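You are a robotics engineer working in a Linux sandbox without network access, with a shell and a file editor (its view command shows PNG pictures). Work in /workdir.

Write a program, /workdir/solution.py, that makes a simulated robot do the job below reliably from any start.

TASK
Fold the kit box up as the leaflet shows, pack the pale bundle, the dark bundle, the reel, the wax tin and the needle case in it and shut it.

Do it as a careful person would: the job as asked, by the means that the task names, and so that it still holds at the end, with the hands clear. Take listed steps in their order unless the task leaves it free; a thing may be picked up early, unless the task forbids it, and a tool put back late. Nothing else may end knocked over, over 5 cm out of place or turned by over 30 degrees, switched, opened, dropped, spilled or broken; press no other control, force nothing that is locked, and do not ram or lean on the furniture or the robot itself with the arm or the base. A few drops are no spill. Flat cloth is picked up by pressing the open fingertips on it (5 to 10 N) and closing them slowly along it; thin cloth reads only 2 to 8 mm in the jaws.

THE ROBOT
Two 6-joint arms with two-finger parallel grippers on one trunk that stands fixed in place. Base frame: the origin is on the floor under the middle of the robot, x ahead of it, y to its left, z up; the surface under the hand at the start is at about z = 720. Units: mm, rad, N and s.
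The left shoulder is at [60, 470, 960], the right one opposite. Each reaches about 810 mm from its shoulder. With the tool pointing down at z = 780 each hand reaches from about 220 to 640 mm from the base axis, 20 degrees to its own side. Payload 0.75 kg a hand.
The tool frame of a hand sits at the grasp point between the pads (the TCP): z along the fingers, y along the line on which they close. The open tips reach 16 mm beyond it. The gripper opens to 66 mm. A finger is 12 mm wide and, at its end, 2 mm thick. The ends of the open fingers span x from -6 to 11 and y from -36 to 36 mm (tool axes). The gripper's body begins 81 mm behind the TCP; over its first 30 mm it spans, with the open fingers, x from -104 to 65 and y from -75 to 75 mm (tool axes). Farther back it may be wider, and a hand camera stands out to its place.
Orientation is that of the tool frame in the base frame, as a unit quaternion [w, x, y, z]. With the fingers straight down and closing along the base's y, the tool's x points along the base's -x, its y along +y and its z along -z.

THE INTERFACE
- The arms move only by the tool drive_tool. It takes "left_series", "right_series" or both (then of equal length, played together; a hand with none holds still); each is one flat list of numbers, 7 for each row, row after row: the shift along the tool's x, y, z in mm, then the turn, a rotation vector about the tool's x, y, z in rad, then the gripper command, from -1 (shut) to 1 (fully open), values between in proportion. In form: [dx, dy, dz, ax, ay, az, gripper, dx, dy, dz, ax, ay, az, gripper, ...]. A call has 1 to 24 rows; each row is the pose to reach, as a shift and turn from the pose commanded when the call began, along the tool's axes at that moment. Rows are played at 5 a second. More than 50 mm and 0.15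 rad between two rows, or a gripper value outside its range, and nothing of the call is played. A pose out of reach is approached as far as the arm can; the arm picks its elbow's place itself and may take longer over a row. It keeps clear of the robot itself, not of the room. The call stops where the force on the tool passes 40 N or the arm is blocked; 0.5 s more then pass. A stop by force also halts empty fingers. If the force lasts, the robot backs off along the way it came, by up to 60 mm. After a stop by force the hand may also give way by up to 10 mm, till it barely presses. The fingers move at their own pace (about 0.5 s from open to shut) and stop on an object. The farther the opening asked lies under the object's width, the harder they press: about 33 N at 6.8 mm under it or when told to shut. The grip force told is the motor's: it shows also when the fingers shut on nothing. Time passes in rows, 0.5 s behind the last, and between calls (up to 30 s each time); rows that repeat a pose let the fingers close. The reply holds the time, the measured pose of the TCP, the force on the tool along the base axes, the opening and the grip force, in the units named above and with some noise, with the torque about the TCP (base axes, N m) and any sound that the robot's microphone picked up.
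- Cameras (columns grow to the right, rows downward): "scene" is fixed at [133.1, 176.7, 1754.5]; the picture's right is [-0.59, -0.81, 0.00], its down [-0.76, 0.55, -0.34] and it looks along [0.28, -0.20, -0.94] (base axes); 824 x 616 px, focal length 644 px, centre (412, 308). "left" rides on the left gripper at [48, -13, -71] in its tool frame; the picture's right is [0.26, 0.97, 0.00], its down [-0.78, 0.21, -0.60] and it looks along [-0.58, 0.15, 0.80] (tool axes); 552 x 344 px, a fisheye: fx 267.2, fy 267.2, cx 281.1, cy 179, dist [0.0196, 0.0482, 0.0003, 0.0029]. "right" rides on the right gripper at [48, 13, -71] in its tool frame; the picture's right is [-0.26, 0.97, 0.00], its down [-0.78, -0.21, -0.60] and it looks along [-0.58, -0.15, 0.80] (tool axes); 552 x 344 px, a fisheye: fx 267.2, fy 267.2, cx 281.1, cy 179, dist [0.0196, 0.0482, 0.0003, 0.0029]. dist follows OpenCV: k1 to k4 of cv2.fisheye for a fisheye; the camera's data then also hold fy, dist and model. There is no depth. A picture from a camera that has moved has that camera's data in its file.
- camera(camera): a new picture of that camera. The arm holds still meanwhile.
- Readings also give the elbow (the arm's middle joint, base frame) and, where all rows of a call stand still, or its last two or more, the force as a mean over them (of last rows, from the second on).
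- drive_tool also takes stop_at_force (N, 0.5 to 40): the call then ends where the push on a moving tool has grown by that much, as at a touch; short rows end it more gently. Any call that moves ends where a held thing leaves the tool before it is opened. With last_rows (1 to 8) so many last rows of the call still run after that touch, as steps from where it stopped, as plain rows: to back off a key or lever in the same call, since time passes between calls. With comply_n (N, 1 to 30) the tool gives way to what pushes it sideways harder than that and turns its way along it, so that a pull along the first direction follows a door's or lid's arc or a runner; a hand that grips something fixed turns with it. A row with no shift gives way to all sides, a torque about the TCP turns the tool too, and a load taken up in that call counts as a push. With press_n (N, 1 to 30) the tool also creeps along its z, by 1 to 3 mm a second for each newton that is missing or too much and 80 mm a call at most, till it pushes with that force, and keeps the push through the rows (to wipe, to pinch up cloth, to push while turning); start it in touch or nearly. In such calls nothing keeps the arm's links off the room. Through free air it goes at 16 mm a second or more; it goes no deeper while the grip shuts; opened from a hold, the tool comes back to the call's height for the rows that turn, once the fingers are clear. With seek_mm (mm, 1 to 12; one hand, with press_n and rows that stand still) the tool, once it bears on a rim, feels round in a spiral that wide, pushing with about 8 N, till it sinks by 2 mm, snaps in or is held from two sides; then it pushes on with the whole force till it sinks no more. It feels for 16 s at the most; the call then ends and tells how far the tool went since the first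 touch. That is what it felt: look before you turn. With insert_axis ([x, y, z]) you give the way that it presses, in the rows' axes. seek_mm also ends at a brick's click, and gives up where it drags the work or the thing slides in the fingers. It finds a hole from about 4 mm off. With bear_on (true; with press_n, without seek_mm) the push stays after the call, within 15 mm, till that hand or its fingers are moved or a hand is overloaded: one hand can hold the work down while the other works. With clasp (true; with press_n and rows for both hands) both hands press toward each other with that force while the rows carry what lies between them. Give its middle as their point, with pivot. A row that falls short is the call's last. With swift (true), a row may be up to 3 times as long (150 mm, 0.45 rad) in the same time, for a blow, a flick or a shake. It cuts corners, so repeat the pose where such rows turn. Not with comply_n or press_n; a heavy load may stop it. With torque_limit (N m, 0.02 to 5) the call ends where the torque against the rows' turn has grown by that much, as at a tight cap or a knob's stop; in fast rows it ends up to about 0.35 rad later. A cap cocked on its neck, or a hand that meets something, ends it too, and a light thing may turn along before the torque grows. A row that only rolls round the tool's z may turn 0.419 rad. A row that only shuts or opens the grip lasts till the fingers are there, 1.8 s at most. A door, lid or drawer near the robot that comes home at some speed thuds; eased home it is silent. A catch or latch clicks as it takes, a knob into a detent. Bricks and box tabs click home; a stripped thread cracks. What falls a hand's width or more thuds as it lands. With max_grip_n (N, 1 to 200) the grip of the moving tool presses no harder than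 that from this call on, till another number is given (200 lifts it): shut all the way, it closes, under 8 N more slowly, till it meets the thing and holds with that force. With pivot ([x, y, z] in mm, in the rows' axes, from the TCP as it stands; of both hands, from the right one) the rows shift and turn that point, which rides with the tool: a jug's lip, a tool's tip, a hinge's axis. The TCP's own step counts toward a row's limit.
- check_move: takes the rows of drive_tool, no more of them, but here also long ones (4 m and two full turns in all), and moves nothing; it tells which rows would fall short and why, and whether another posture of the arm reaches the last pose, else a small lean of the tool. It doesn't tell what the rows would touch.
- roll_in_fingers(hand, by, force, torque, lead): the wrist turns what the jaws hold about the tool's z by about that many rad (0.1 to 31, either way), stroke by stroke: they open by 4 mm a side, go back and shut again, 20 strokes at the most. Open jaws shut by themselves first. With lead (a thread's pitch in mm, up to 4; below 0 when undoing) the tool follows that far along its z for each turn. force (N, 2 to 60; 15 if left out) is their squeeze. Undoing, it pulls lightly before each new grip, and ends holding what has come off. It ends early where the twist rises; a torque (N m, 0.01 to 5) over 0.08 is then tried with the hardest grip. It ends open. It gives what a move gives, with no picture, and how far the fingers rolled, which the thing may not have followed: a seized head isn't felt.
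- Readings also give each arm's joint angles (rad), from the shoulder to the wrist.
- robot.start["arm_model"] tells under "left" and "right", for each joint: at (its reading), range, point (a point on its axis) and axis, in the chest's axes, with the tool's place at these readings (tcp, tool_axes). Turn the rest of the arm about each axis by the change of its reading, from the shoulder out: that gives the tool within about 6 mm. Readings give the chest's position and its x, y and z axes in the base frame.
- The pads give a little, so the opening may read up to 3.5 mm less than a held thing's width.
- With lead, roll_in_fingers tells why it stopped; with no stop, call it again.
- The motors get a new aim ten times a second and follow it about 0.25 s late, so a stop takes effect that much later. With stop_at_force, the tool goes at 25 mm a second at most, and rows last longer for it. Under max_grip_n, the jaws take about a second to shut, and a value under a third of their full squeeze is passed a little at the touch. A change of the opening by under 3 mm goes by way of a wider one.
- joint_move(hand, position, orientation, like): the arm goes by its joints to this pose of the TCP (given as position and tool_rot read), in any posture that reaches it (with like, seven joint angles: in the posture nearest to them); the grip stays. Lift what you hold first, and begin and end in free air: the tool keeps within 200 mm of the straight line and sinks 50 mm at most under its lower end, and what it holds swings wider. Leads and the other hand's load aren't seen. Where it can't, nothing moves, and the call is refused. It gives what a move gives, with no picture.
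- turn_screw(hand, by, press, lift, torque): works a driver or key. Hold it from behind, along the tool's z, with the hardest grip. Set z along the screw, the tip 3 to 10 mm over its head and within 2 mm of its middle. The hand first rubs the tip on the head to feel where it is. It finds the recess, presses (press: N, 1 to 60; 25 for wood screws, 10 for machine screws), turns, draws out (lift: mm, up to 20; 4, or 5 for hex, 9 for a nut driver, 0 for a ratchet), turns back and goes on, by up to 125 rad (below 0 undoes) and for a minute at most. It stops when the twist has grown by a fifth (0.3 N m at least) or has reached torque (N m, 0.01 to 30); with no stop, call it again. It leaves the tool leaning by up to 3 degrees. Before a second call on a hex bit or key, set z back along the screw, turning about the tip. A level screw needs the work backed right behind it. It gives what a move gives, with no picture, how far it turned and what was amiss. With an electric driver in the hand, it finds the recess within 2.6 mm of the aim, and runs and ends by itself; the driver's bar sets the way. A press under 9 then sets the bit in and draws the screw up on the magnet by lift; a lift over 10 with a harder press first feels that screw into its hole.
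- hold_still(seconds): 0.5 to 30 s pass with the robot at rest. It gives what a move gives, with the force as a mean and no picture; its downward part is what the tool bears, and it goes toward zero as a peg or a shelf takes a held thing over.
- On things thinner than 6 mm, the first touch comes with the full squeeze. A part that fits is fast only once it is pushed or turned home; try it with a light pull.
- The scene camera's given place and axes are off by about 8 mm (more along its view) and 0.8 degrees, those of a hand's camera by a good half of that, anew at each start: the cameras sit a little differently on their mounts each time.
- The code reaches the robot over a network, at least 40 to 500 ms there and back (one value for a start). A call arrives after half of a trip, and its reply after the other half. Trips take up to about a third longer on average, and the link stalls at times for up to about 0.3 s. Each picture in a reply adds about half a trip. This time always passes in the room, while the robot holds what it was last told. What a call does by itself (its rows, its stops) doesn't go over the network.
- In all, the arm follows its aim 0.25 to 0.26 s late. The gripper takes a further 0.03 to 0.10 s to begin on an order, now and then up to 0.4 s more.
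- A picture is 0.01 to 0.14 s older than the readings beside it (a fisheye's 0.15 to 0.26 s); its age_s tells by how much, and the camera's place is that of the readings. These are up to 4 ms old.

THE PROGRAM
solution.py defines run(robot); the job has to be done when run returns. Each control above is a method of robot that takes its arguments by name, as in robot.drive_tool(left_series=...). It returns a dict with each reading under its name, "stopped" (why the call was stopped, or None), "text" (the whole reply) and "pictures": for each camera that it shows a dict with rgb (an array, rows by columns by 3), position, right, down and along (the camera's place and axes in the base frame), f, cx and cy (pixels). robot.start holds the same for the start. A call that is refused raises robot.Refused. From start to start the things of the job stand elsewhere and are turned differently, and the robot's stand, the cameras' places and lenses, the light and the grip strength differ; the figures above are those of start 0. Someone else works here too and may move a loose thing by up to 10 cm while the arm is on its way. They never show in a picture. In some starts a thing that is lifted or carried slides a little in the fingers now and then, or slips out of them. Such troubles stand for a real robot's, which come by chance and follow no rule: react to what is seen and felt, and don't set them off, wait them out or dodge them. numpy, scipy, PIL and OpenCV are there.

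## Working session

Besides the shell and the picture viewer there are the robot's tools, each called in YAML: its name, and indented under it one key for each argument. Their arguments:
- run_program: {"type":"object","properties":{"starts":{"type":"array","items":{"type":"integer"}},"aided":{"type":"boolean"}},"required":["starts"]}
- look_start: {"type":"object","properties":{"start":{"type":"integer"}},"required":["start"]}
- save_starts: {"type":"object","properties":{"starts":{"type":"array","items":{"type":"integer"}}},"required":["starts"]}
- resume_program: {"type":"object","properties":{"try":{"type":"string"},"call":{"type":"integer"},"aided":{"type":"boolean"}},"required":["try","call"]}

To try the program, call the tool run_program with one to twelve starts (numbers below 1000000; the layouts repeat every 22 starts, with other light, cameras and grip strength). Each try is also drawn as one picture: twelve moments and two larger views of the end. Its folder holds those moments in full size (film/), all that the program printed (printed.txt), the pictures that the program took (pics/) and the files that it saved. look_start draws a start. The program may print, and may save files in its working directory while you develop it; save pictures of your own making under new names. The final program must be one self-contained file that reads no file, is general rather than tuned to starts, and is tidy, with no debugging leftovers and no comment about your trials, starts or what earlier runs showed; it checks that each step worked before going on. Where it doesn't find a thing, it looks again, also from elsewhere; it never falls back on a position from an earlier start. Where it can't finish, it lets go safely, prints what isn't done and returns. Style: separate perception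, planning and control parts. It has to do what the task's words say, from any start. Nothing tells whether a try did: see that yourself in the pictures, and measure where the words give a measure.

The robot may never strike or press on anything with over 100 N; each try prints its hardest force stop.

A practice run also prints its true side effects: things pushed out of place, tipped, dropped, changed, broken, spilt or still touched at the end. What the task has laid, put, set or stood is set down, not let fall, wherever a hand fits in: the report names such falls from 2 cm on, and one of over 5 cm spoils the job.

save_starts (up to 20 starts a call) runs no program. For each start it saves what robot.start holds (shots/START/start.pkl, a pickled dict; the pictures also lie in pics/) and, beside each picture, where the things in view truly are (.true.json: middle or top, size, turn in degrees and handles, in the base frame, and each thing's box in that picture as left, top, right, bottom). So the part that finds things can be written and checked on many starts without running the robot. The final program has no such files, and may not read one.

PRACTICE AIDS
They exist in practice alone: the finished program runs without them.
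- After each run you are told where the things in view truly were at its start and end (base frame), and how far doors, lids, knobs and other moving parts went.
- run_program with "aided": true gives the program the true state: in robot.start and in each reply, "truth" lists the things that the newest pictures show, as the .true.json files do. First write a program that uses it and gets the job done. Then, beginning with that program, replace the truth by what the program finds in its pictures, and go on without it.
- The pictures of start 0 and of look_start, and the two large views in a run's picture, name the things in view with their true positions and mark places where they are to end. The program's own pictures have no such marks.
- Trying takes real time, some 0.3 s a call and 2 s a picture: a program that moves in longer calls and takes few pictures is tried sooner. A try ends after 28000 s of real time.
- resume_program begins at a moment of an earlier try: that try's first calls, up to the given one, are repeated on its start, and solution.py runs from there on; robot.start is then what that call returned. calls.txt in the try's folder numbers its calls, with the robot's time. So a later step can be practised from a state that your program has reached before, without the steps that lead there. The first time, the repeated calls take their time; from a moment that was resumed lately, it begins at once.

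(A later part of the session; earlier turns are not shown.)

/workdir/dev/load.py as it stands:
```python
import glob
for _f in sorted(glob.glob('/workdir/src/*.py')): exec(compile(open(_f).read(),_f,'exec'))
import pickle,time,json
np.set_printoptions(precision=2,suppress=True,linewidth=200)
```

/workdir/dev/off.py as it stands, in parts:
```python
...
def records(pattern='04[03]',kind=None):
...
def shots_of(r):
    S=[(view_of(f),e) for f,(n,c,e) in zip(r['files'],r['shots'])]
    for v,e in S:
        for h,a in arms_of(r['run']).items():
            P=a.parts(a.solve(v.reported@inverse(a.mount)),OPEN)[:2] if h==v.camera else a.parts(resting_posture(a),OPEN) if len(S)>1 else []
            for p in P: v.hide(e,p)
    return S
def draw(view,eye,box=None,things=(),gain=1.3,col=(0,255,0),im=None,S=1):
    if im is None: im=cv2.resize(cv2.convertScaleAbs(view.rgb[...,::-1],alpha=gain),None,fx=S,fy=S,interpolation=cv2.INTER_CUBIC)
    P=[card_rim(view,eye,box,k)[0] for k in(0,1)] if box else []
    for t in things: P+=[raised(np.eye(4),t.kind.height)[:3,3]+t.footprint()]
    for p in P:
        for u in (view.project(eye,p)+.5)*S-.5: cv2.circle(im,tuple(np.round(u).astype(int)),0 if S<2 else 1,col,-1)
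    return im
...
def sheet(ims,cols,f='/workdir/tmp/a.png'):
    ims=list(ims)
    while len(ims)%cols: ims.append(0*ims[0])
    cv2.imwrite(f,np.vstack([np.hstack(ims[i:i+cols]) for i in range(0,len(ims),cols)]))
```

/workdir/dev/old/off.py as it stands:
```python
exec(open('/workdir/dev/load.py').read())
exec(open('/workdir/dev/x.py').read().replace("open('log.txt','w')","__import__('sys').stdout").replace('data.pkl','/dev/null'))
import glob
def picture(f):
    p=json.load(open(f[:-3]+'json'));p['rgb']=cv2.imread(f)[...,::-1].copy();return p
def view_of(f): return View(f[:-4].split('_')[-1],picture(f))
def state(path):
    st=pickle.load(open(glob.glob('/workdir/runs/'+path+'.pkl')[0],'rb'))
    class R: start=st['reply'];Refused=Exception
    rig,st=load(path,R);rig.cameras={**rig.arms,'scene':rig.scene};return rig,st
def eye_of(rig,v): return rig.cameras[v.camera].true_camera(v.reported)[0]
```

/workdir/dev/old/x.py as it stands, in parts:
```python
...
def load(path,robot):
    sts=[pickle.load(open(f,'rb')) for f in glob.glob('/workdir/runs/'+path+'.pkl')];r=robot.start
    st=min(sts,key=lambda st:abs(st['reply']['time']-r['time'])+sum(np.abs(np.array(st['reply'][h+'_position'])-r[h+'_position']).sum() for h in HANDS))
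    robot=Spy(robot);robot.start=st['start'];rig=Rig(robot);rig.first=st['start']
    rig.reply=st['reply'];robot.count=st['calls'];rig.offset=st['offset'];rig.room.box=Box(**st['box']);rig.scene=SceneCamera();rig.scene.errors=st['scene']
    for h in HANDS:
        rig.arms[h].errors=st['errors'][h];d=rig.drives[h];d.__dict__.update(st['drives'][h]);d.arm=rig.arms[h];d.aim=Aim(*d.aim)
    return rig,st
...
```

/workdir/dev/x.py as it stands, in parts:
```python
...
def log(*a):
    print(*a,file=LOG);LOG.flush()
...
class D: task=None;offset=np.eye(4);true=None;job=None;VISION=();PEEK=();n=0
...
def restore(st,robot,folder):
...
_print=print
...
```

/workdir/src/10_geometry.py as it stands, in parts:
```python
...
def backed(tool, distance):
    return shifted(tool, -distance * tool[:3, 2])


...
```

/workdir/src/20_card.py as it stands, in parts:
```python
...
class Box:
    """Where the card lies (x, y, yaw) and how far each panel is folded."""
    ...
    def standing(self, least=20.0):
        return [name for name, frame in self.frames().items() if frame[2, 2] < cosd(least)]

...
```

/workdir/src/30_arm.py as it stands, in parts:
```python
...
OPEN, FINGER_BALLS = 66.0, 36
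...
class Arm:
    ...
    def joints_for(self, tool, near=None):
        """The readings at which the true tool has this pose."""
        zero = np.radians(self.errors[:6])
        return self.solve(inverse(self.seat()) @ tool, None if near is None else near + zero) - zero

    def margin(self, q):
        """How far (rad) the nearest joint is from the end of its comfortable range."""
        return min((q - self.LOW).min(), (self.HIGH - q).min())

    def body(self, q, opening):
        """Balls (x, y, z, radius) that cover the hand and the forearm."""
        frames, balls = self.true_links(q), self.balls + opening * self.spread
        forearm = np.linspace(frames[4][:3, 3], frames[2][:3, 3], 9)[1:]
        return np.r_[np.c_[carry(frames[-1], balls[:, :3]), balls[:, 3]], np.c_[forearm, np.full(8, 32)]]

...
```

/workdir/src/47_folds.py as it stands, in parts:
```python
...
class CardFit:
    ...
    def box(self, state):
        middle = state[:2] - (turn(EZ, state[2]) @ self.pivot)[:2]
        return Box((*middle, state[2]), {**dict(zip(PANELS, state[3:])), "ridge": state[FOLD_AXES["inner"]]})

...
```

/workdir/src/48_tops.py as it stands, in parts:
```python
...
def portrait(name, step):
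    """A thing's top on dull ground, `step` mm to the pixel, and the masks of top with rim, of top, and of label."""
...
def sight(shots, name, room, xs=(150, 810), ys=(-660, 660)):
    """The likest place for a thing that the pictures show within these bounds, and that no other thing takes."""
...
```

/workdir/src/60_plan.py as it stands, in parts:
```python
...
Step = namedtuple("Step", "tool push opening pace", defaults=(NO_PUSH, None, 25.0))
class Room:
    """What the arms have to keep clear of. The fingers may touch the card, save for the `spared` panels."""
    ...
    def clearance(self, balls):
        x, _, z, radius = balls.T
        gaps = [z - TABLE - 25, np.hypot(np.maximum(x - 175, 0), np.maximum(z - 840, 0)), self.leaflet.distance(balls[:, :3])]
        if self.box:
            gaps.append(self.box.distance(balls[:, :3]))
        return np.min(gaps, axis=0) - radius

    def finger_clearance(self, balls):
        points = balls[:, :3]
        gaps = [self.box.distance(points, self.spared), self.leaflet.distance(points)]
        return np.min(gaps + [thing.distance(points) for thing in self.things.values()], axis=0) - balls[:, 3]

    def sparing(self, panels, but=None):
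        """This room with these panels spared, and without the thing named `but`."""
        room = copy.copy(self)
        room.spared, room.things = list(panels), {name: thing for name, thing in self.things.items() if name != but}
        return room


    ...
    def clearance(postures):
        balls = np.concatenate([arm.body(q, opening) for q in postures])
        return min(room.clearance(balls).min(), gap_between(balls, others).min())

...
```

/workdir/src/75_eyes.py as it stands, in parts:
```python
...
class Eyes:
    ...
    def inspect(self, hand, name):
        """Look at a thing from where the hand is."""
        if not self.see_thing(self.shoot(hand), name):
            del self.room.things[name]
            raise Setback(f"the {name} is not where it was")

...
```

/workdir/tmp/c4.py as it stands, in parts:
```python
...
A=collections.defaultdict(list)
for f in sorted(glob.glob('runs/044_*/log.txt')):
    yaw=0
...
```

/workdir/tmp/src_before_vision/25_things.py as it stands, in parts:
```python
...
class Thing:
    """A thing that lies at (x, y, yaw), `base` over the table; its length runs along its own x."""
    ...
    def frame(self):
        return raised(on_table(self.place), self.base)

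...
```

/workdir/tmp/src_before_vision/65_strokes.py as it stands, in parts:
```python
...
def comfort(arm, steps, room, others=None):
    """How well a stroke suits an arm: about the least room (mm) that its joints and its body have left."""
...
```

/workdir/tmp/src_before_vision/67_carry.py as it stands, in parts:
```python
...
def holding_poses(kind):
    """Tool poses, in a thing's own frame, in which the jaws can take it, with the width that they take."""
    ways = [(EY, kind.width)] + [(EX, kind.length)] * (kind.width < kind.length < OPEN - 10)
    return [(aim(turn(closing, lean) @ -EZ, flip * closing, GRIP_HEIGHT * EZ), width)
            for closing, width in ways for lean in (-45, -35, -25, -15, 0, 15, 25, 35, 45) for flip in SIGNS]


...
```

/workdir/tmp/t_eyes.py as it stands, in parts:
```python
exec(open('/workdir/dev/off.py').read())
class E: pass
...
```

```bash
cd /workdir; for s in 315 317 327 311 324 325 328; do echo "--- $s"; grep -B3 -E "not where it was|out of reach" runs/045_start$s/log.txt | grep -E "thing|ease|Setback" | cut -c1-150 | head -8; done; python3 - <<'E'
exec(open('/workdir/dev/off.py').read())
ims=[];seen=Counter()
for r in records('045','thing'):
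    n=r['what'];D.offset=r['offset'];room=Room();room.box=Box(*r['box']);room.things.update({k:Thing(k,*v) for k,v in r['things'].items()})
    L=open(r['run']+'/log.txt').read()
    if 'not where' not in L: continue
    S=shots_of(r);x,y,_=room.things[n].place;s=sight(S,n,room,(x-130,x+130),(y-130,y+130))
    if s.likeness<.55 and seen[r['run']]<3:
        seen[r['run']]+=1;im=draw(*S[0],None,[room.things[n]],gain=1.1);cv2.putText(im,'%s %s %.2f'%(r['id'],n,s.likeness),(5,335),0,.55,(0,255,255));ims.append(im)
sheet(ims[:12],3)
E
```

```text
--- 315
>> Setback (pack the pale bundle): the pale bundle is out of reach
>> Setback (pack the pale bundle): the pale bundle is out of reach
>> Setback (pack the pale bundle): the pale bundle is out of reach
>> Setback (pack the pale bundle): the pale bundle is out of reach
>> Setback (pack the pale bundle): the pale bundle is out of reach
>> Setback (pack the pale bundle): the pale bundle is out of reach
--- 317
  thing wax tin [357.5 -72.4  39. ] 2.5 | TRUE [-0.5 -0.5 -0.6] local [-29.7 -25. ]
  thing needle case [ 415.  -496.2  315. ] 0.0 | TRUE [-1.3  0.8  0.4]
>> Setback (pack the needle case): the needle case is not where it was
  thing needle case [ 414.2 -495.5  315. ] 0.0 | TRUE [-0.5  0.   0.4]
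  thing needle case [ 414.2 -495.5  315. ] 0.0 | TRUE [-0.5  0.   0.4]
>> Setback (pack the needle case): the needle case is not where it was
  thing needle case [ 414.2 -495.5  315. ] 0.0 | TRUE [-0.5  0.   0.4]
  thing needle case [ 414.2 -495.5  315. ] 0.0 | TRUE [-0.5  0.   0.4]
--- 327
  thing dark bundle [334.2  -1.5  90. ] 2.5 | TRUE [  -0.3    9.2 -179.8] local [-36.9  32. ]
  thing reel [ 759.2 -330.   283. ] 0.0 | TRUE [-1.1  1.3  0.2]
>> Setback (pack the reel): the reel is not where it was
  thing needle case [ 320. -331.  285.] 0.0 | TRUE [-0.8 -0.3  1.2]
  thing reel [ 758.  -329.2  281. ] 0.0 | TRUE [0.2 0.6 2.2]
>> Setback (pack the reel): the reel is not where it was
  thing needle case [ 320. -331.  285.] 0.0 | TRUE [-0.8 -0.3  1.2]
  thing reel [ 758. -330.  283.] 0.0 | TRUE [0.2 1.3 0.2]
--- 311
  thing needle case [ 616.2 -393.2   23. ] 0.0 | TRUE [-19.   -8.7 178.6]
  thing needle case [ 616.2 -393.2   23. ] 0.0 | TRUE [-19.   -8.7 178.6]
>> Setback (pack the needle case): the needle case is not where it was
  thing needle case [ 616.8 -393.5   21. ] 0.0 | TRUE [ -19.5   -8.5 -179.4]
  thing needle case [ 616.8 -393.5   21. ] 0.0 | TRUE [ -19.5   -8.5 -179.4]
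>> Setback (pack the needle case): the needle case is not where it was
--- 324
  thing pale bundle [424.9  -6.4 270.6] 2.5 | TRUE [-1.1  0.8  0.2] local [38. 42.]
>> Setback (pack the pale bundle): the pale bundle is not where it was
--- 325
  thing needle case [366.6  59.8 449.3] 2.5 | TRUE [1.  0.2 0.5] local [  0. -27.]
>> Setback (pack the needle case): the needle case is not where it was
--- 328
  thing needle case [384.3 -16.7 271.8] 2.5 | TRUE [ 1.6  1.5 -0.8] local [ 0. 31.]
>> Setback (pack the needle case): the needle case is not where it was
```

View /workdir/tmp/a.png

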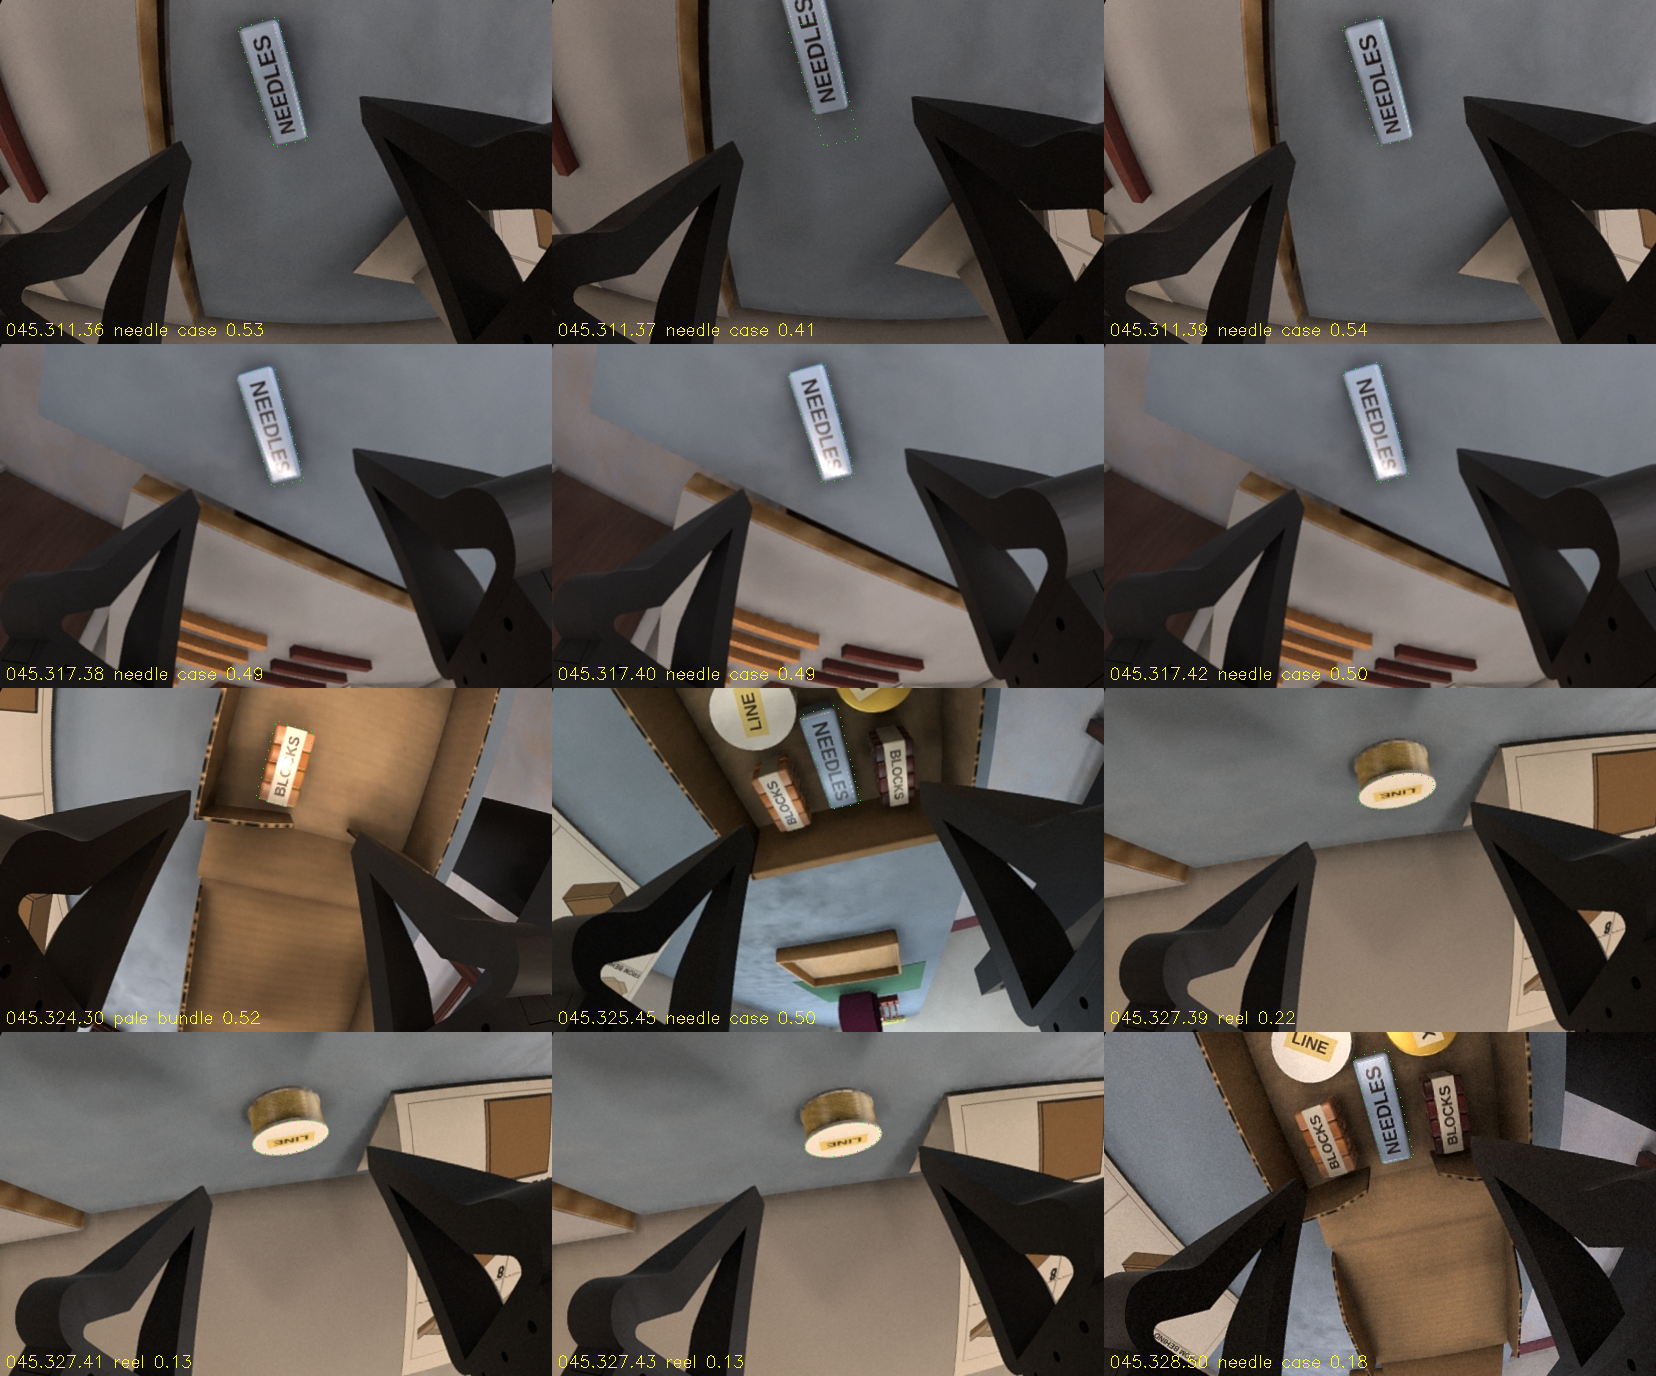

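```bash
cd /workdir; cat > tmp/v10.py <<'E'
exec(open('/workdir/dev/off.py').read())
data=pickle.load(open('/workdir/tmp/tops.pkl','rb'));rows=[]
for n,d in data.items():
    near=[i for c,k,b,i in d if k=='thing'];ref=near[int(np.argmax([abs(cv2.Laplacian(i[60:120,80:100,1],-1)).mean() for i in near]))];al=[]
    for i in near:
        s=cv2.matchTemplate(i,ref[8:-8,60:120],cv2.TM_CCOEFF_NORMED);a,b=np.unravel_index(s.argmax(),s.shape)
        if s.max()>.6: al.append((np.roll(i,(8-a,60-b),(0,1)),a-8,b-60))
    m=np.mean([a[0] for a in al],0);sh=np.median([a[1:] for a in al],0);m=cv2.warpAffine(m,np.array([[1,0,sh[1]],[0,1,sh[0]]]),(180,180))
    p=portrait(n,.5)[0]
    rows+=[cv2.resize(np.uint8(np.clip(np.rot90(x)[...,::-1]*1.15,0,255)),None,fx=4,fy=4,interpolation=cv2.INTER_CUBIC) for x in(m[6:175,66:115],p[:,60:109])]
cv2.imwrite('/workdir/tmp/a.png',np.vstack([np.hstack(rows[i:i+2]) for i in range(0,10,2)]))
E
python3 tmp/v10.py; cat > tmp/t_reach.py <<'E'
exec(open('/workdir/dev/off.py').read())
f=sorted(glob.glob('/workdir/runs/045_start315/st_*.pkl'))[-1];st=pickle.load(open(f,'rb'))
class R: start=st['start'];Refused=Exception
job=restore(st,R,os.path.dirname(f));room=job.room;arm=job.rig.arms['left'];t=room.things['pale bundle'];_print(t.place,room.leaflet.frame[:2,3],room.leaflet.width,room.leaflet.frame[:2,1],arm.hand,arm.upper,arm.fore)
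r=room.sparing(room.box.standing(),t.name)
for hold,w in holding_poses(t.kind):
    Q=[arm.joints_for(backed(t.frame()@hold,b)) for b in(70,0)];c=comfort(arm,[Step(backed(t.frame()@hold,b),opening=min(w+24,OPEN)) for b in(70,0)],r)
    if min(map(arm.margin,Q))>-.24: b=arm.body(Q[1],OPEN);_print(w,(t.frame()@hold)[:3,2],round(c),Q[1],[round(arm.margin(q),2) for q in Q],round(r.clearance(b[36:]).min()),round(r.finger_clearance(b[:36]).min()))
E
python3 tmp/t_reach.py; grep -h -i "leaflet" runs/045_start315/log.txt; grep -A12 "pack the pale" runs/040_start117/log.txt | head -14 | cut -c1-140
```

```text
[722.8 310.   96. ] [ 661.  -143.6] 692.7504902762565 [-0.1  1. ] 199.72889125011434 305.91006848418704 299.9212063192598
51 [ 0.7  0.1 -0.7] -31 [-0.3  1.3  0.9  1.   0.3  1.9] [np.float64(0.14), np.float64(0.1)] -16 -14
51 [ 0.7  0.1 -0.7] -31 [-0.3  1.3  0.9  0.9  0.4 -1.2] [np.float64(0.15), np.float64(0.09)] -17 -14
51 [ 0.6  0.1 -0.8] -33 [-0.3  1.3  0.7  0.5  0.5  2.4] [np.float64(0.31), np.float64(0.06)] -26 -14
51 [ 0.6  0.1 -0.8] -33 [-0.3  1.3  0.7  0.4  0.6 -0.7] [np.float64(0.3), np.float64(0.04)] -31 -14
51 [ 0.4  0.  -0.9] -36 [-0.3  1.4  0.4  0.2  0.9  2.6] [np.float64(0.2), np.float64(-0.06)] -31 -14
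51 [ 0.4  0.  -0.9] -34 [-0.3  1.5  0.3  0.2  0.9 -0.5] [np.float64(0.18), np.float64(-0.11)] -31 -14
leaflet [ 661.  -143.6] 693
```

View /workdir/tmp/a.png

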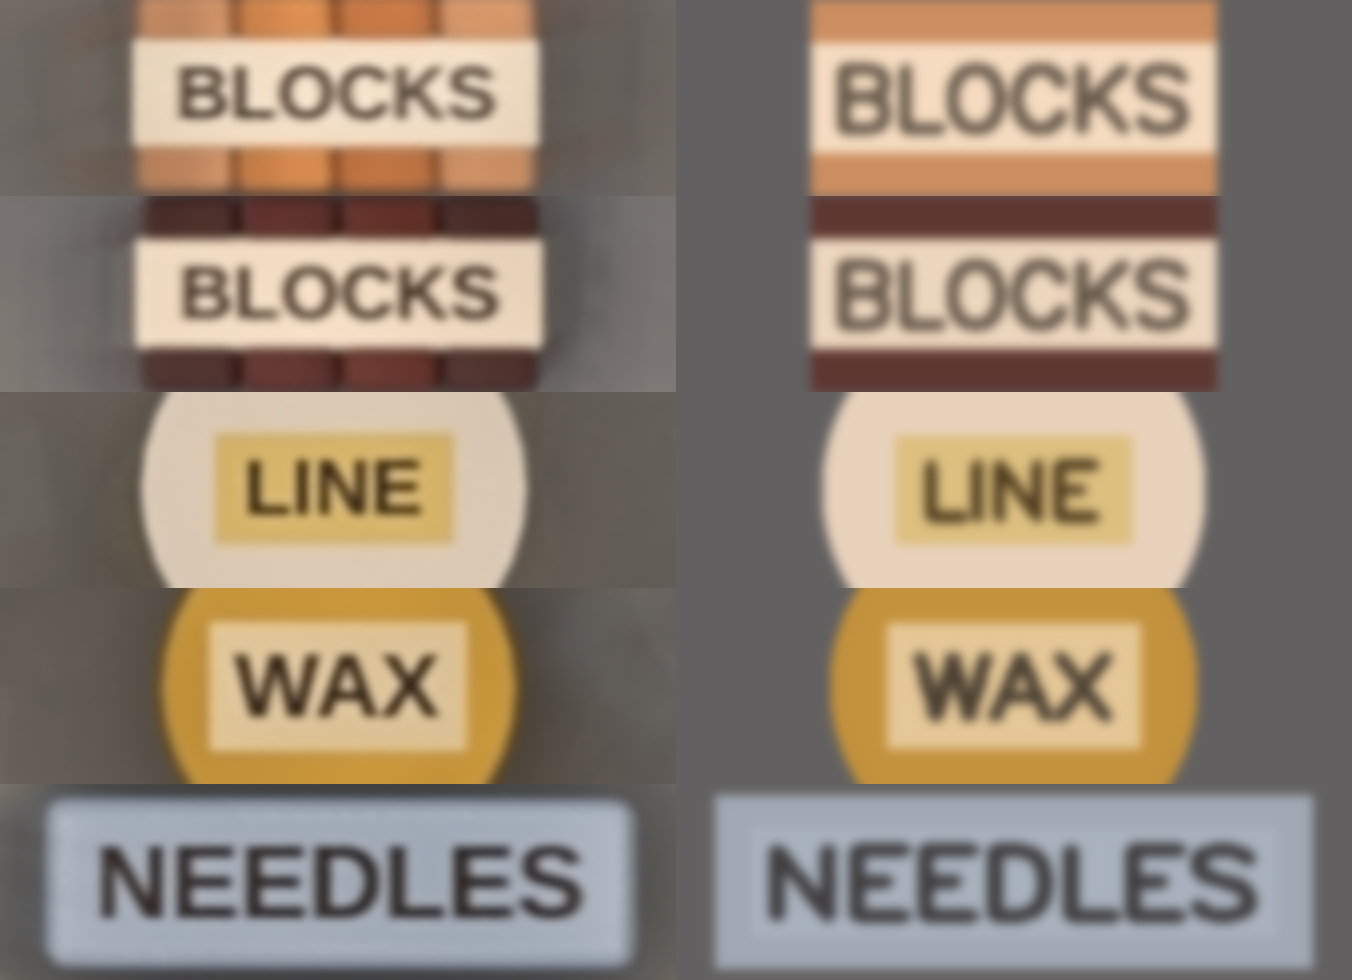

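```bash
cd /workdir; wc -l src/*; cat mk.sh; cat src/48_tops.py
```

```text
   124 src/10_geometry.py
   193 src/20_card.py
    65 src/25_things.py
   161 src/30_arm.py
   265 src/40_vision.py
    68 src/45_find.py
   127 src/47_folds.py
    90 src/48_tops.py
   157 src/60_plan.py
   250 src/65_strokes.py
   135 src/67_carry.py
   221 src/70_control.py
   131 src/75_eyes.py
   294 src/80_fold.py
    69 src/85_pack.py
   113 src/90_job.py
  2463 total
#!/bin/bash
# mk.sh experiment [state.pkl]
cd /workdir
{ for f in src/*.py; do cat $f; echo; echo; done; cat dev/x.py
if [ -n "$2" ]; then python3 -c "
import sys,base64,zlib
print('import base64,zlib;STATE=pickle.loads(zlib.decompress(base64.b64decode(%r)))'%base64.b64encode(zlib.compress(open(sys.argv[1],'rb').read())))" $2; fi
for e in ${1//,/ }; do cat dev/$e.py; done; } > solution.py
python3 -m py_compile solution.py
# ======================================================================================
# Perception: the things, known by their tops
# ======================================================================================

Look = namedtuple("Look", "body label label_size ink word word_size")
LOOKS = {
    "pale bundle": Look((178, 124, 84), (214, 192, 168), (51, 14), (90, 78, 66), "BLOCKS", (44, 9)),
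    "dark bundle": Look((83, 48, 43), (206, 187, 166), (51, 14), (90, 78, 66), "BLOCKS", (44, 9)),
    "reel": Look((202, 183, 164), (193, 167, 112), (30, 14), (70, 54, 28), "LINE", (22, 8)),
    "wax tin": Look((170, 127, 53), (200, 174, 132), (32, 16), (66, 56, 44), "WAX", (25, 9)),
    "needle case": Look((140, 147, 157), (147, 155, 165), (66, 14), (56, 54, 56), "NEEDLES", (61, 10)),
}
Sighting = namedtuple("Sighting", "likeness thing")
SURELY_LIKE, LIKE_ENOUGH = 0.66, 0.52


def shades(rgb):
    """Planes of lightness, redness and yellowness; stronger light only adds to the first."""
    red, green, blue = cv2.split(np.float32(rgb))
    light = red + green + blue + 30
    return np.log(light), 4 * (red - green) / light, 4 * (green - blue) / light


@functools.cache
def portrait(name, step):
    """A thing's top on dull ground, `step` mm to the pixel, and the masks of top with rim, of top, and of label."""
    look, grid = LOOKS[name], table_grid((-42, 42.1), (-42, 42.1), 0.25)
    off_top, off_label = Thing(name, (0, 0, 0)).beside(grid), (abs(grid[..., :2]) - vec(*look.label_size) / 2).max(-1)
    rgb, word = np.where(off_top[..., None] < 0, look.body, (86, 84, 84)), np.zeros((80, 400), np.uint8)
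    rgb[off_label < 0] = look.label
    cv2.putText(word, look.word, (10, 60), cv2.FONT_HERSHEY_SIMPLEX, 2, 1, 8)
    left, top, width, height = cv2.boundingRect(word)
    word = cv2.resize(word[top:top + height, left:left + width], tuple(4 * size for size in look.word_size))
    rgb[tuple((np.argwhere(word[::-1].T) + len(grid) // 2 - 2 * np.array(look.word_size)).T)] = look.ink
    every, masks = int(4 * step), np.stack([off_top < 3, off_top < 0, off_label < -1.2], -1)
    return cv2.GaussianBlur(np.float32(rgb), (0, 0), 2 + 1.2 * step)[::every, ::every], np.float32(masks[::every, ::every])


def concord(plane, wanted, mask, cast):
    """For each place of a pattern on a plane, what both share and all that they hold; `cast` weighs their levels' difference."""
    weights = mask / mask.sum()
    level = (weights * wanted).sum()
    mean, square = (cv2.filter2D((plane - level) ** power, -1, weights) for power in (1, 2))
    return np.array([2 * cv2.filter2D(plane - level, -1, weights * (wanted - level)),
                     square - (1 - cast) * mean ** 2 + (weights * (wanted - level) ** 2).sum()])


def match_top(view, eye, name, grid, free, yaws):
    """The free place of a grid, at the height of a thing's top, where the picture is most like that top.

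    Likeness is 1 where pattern and colours agree; it falls to half where the label shows no ink.
    """
    planes = shades(cv2.GaussianBlur(view.sample(view.rgb, view.project(eye, grid)), (0, 0), 0.6))
    best, upright = (-1.0, None), portrait(name, grid[1, 0, 0] - grid[0, 0, 0])
    for yaw in yaws:
        rotation = cv2.getRotationMatrix2D((len(upright[0]) // 2,) * 2, yaw, 1)
        rgb, masks = (cv2.warpAffine(image, rotation, image.shape[:2], borderMode=cv2.BORDER_REPLICATE) for image in upright)
        wanted, (rimmed, top, label) = shades(rgb), cv2.split(masks)
        whole = np.divide(*sum(map(concord, planes, wanted, (rimmed, top, top), (0.02, 1, 1))))
        ink = np.divide(*concord(planes[0], wanted[0], label, 0))
        likeness = free * whole * np.clip(0.6 + 2 * ink, 0.5, 1)
        if likeness.max() > best[0]:
            best = likeness.max(), (*grid[np.unravel_index(likeness.argmax(), likeness.shape)][:2], yaw)
    return best


def spot(view, eye, name, grid, free):
    """Likeness and rough place of the best match on a coarse grid, within the part that the picture shows from above."""
    free = free & view.shows(view.project(eye, grid)) & (unit(grid - eye[:3, 3])[..., 2] < -0.5)
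    if not free.any():
        return 0.0, None
    part = tuple(slice(max(0, index.min() - 20), index.max() + 20) for index in np.nonzero(free))
    return match_top(view, eye, name, grid[part], free[part], range(0, 180, 15))


def sight(shots, name, room, xs=(150, 810), ys=(-660, 660)):
    """The likest place for a thing that the pictures show within these bounds, and that no other thing takes."""
    height, others = KINDS[name].height, room.sparing((), name).things.values()
    grid = table_grid(xs, ys, 2.0, height)
    free = np.all([np.ones(grid.shape[:2])] + [thing.beside(grid) > 0 for thing in others], axis=0)
    spots = [(*spot(*shot, name, grid, free), shot) for shot in shots]
    best = Sighting(0.0, None)
    for _, (x, y, yaw), shot in sorted((entry for entry in spots if entry[0] > 0), key=lambda entry: -entry[0])[:3]:
        base = THICK * (room.box.distance(vec(x, y, TABLE)[None])[0] < 1)
        near = table_grid((x - 48, x + 48), (y - 48, y + 48), 0.75, base + height)
        yaws = [yaw + flip + more for flip in (0, 180) for more in range(-10, 11, 2)]
        likeness, place = match_top(*shot, name, near, np.linalg.norm(near[..., :2] - (x, y), axis=2) < 10, yaws)
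        if likeness > best.likeness:
            best = Sighting(likeness, Thing(name, place, base))
    return best
```

```bash
cd /workdir; cat src/75_eyes.py; cat src/25_things.py
```

```text
# ======================================================================================
# Control: looking
# ======================================================================================

class Eyes:
    """Takes the pictures, and keeps what is known of the room up to date."""

    def __init__(self, rig):
        self.rig, self.room = rig, rig.room
        self.cameras = {**rig.arms, "scene": SceneCamera()}
        self.overviews, self.searched, self.random = [], None, np.random.default_rng(1)

    def shoot(self, camera):
        """A picture, and the true pose of the camera that took it."""
        rig, view = self.rig, self.rig.look(camera)
        eye = self.cameras[camera].true_camera(view.reported)[0]
        for hand, arm in rig.arms.items():
            for balls in arm.parts(rig.joints(hand), rig.width(hand))[:2 if hand == camera else None]:
                view.hide(eye, balls)
        return view, eye

    def shoot_from(self, hand, posture):
        self.rig.travel(hand, posture, OPEN)
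        return self.shoot(hand)

    def tour(self, hand):
        """Pictures of the table on a hand's side."""
        for posture in search_postures(self.rig.arms[hand], self.room, 4, self.random):
            yield self.shoot_from(hand, posture)

    def find_card(self):
        """Look for the flat card from above and, failing that, with the hands."""
        for shot in itertools.chain([self.shoot("scene")], *map(self.tour, HANDS)):
            place, share = find_card(*shot)
            if share > 0.4:
                self.room.box = Box(place)
                self.room.leaflet = find_leaflet(leaflet_foot(*shot)) or self.room.leaflet
                return shot[0]
        raise Setback("the flat card was not found")

    def calibrate(self):
        """Find the flat card, and from pictures of it the errors of the arms and cameras."""
        rig = self.rig
        for camera in self.cameras.values():
            camera.errors[:] = 0
        first = self.find_card()
        box = self.room.box
        calibration = Calibration(self.cameras, box)
        calibration.add(first)
        for hand, arm in rig.arms.items():
            rig.retire(other(hand))
            view, eye = self.shoot_from(hand, survey_posture(arm, self.room, self.random))
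            calibration.add(view, find_card(view, eye, box.place[2] + np.arange(-10, 11, 2))[0])
            for posture in calibration_postures(arm, self.room, rig.joints(hand), self.random):
                with contextlib.suppress(Setback):
                    rig.travel(hand, posture)
                    rig.drives[hand].learn(rig.joints(hand), 0.3)
                    calibration.add(rig.look(hand))
            rig.retire(hand)
        calibration.add(rig.look("scene"))
        good = calibration.finish()
        if min(good[hand] for hand in HANDS) < 9:
            raise Setback("the pictures of the flat card do not agree")
        self.room.leaflet = find_leaflet(leaflet_foot(*self.shoot("scene"))) or self.room.leaflet

    def survey(self, panels):
        """Look the card over with both hands, after these panels were worked on."""
        room, shots = self.room, []
        expected = room.box.folded({})
        if expected.shut():
            room.box.folds.update(SPRUNG_LID)
        for hand, arm in self.rig.arms.items():
            shots.append(self.shoot_from(hand, survey_posture(arm, room, self.random, panels)))
            self.rig.retire(hand)
        self.see_card(shots + [self.shoot("scene")], panels, expected, CardFit.search)

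    def glance(self, hand, name):
        """Look at a panel from where the hand is."""
        self.see_card([self.shoot(hand)], [name], self.room.box, CardFit.track)

    def see_card(self, shots, panels, expected, method):
        fit = CardFit(shots, expected, panels)
        box = method(fit)
        if len(shots) > 1 and fit.agreement(box) < 0.45:
            raise Setback("the pictures do not show where the card lies")
        self.room.move_box(box.place)
        self.room.box.folds.update({**box.folds, **(WALLED if box.latched() else {})})

    def search(self):
        """Look for the missing things all over the table, and in the box once it has walls."""
        self.overviews = []
        for hand, arm in self.rig.arms.items():
            self.overviews += self.tour(hand)
            if self.room.box.latched():
                self.overviews.append(self.shoot_from(hand, survey_posture(arm, self.room, self.random, ["floor"])))
            self.rig.retire(hand)
        self.overviews.append(self.shoot("scene"))
        self.see_things(self.overviews)
        self.searched = self.room.box.folded({}), list(self.room.things.values())

    def see_things(self, shots):
        """The two bundles look alike, so the sure sightings are taken first."""
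        for least, name in itertools.product((SURELY_LIKE, LIKE_ENOUGH), KINDS):
            if name not in self.room.things:
                likeness, thing = sight(shots, name, self.room)
                if likeness > least:
                    self.room.things[name] = thing

    def inspect(self, hand, name):
        """Look at a thing from where the hand is."""
        if not self.see_thing(self.shoot(hand), name):
            del self.room.things[name]
            raise Setback(f"the {name} is not where it was")

    def see_thing(self, shot, name):
        x, y, _ = self.room.things[name].place
        likeness, thing = sight([shot], name, self.room, (x - 130, x + 130), (y - 130, y + 130))
        if likeness > LIKE_ENOUGH:
            self.room.things[name] = thing
        return likeness > LIKE_ENOUGH

    def is_bare(self, points):
        """Where the search showed bare table, or only the card and the things."""
        box, things = self.searched
        bare = (box.distance(points.reshape(-1, 3)) < 8).reshape(points.shape[:-1])
        for thing in things:
            bare |= thing.beside(points) < 16
        for view, eye in self.overviews:
            (light, tint, shown), (mat_light, mat_tint) = colours_at(view, eye, points), mat_colour(view, eye)
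            bare |= shown & (abs(tint - mat_tint) < 0.05) & (abs(np.log((light + 1) / mat_light)) < 0.3)
        return bare
# ======================================================================================
# The things to pack, and the leaflet
# ======================================================================================

Kind = namedtuple("Kind", "length width height slot")
KINDS = {
    "pale bundle": Kind(51, 25, 25, (42, 42)),
    "dark bundle": Kind(51, 25, 25, (-42, 42)),
    "reel": Kind(48, 48, 24, (33, -25)),
    "wax tin": Kind(46, 46, 21, (-33, -25)),
    "needle case": Kind(75, 22, 18, (0, 31)),
}


class Thing:
    """A thing that lies at (x, y, yaw), `base` over the table; its length runs along its own x."""

    def __init__(self, name, place, base=0.0):
        self.name, self.kind, self.place, self.base = name, KINDS[name], np.array(place, float), base
        self.round = self.kind.length == self.kind.width

    def frame(self):
        return raised(on_table(self.place), self.base)

    def rim(self, step=6.0):
        """Points round its foot, in its own frame, with the outward direction at each."""
        length, width = self.kind.length / 2, self.kind.width / 2
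        if self.round:
            angles = np.linspace(0, 360, int(2 * np.pi * width / step), endpoint=False)
            normals = np.c_[cosd(angles), sind(angles), 0 * angles]
            return width * normals, normals
        rows = [(normal * depth + np.cross(EZ, normal) * along, normal)
                for normal, depth, half in ((EX, length, width), (-EX, length, width), (EY, width, length), (-EY, width, length))
                for along in np.linspace(2 - half, half - 2, 1 + int(2 * half / step))]
        return tuple(np.array(column) for column in zip(*rows))

    def footprint(self):
        return carry(self.frame(), self.rim()[0])

    def beside(self, points):
        """How far each point lies outside the thing, seen from above; negative inside."""
        local = abs(carry(inverse(self.frame()), points)[..., :2])
        if self.round:
            return np.linalg.norm(local, axis=-1) - self.kind.width / 2
        over = local - (self.kind.length / 2, self.kind.width / 2)
        return np.linalg.norm(np.maximum(over, 0), axis=-1) + np.minimum(over.max(-1), 0)

    def distance(self, points):
        above = np.maximum(points[:, 2] - TABLE - self.base - self.kind.height, 0)
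        return np.hypot(np.maximum(self.beside(points), 0), above)


class Leaflet:
    """A board that leans back from a line on the table."""

    LEAN, HEIGHT = 18.0, 300.0

    def __init__(self, right, left):
        along = unit(vec(*(left - right), 0))
        self.width = np.linalg.norm(left - right)
        self.frame = pose(np.c_[np.cross(along, EZ), along, EZ] @ turn(EY, self.LEAN), (*right, TABLE))

    def distance(self, points):
        x, y, z = carry(inverse(self.frame), points).T
        return np.linalg.norm(np.maximum([-x, abs(y - self.width / 2) - self.width / 2, z - self.HEIGHT], 0), axis=0)
```

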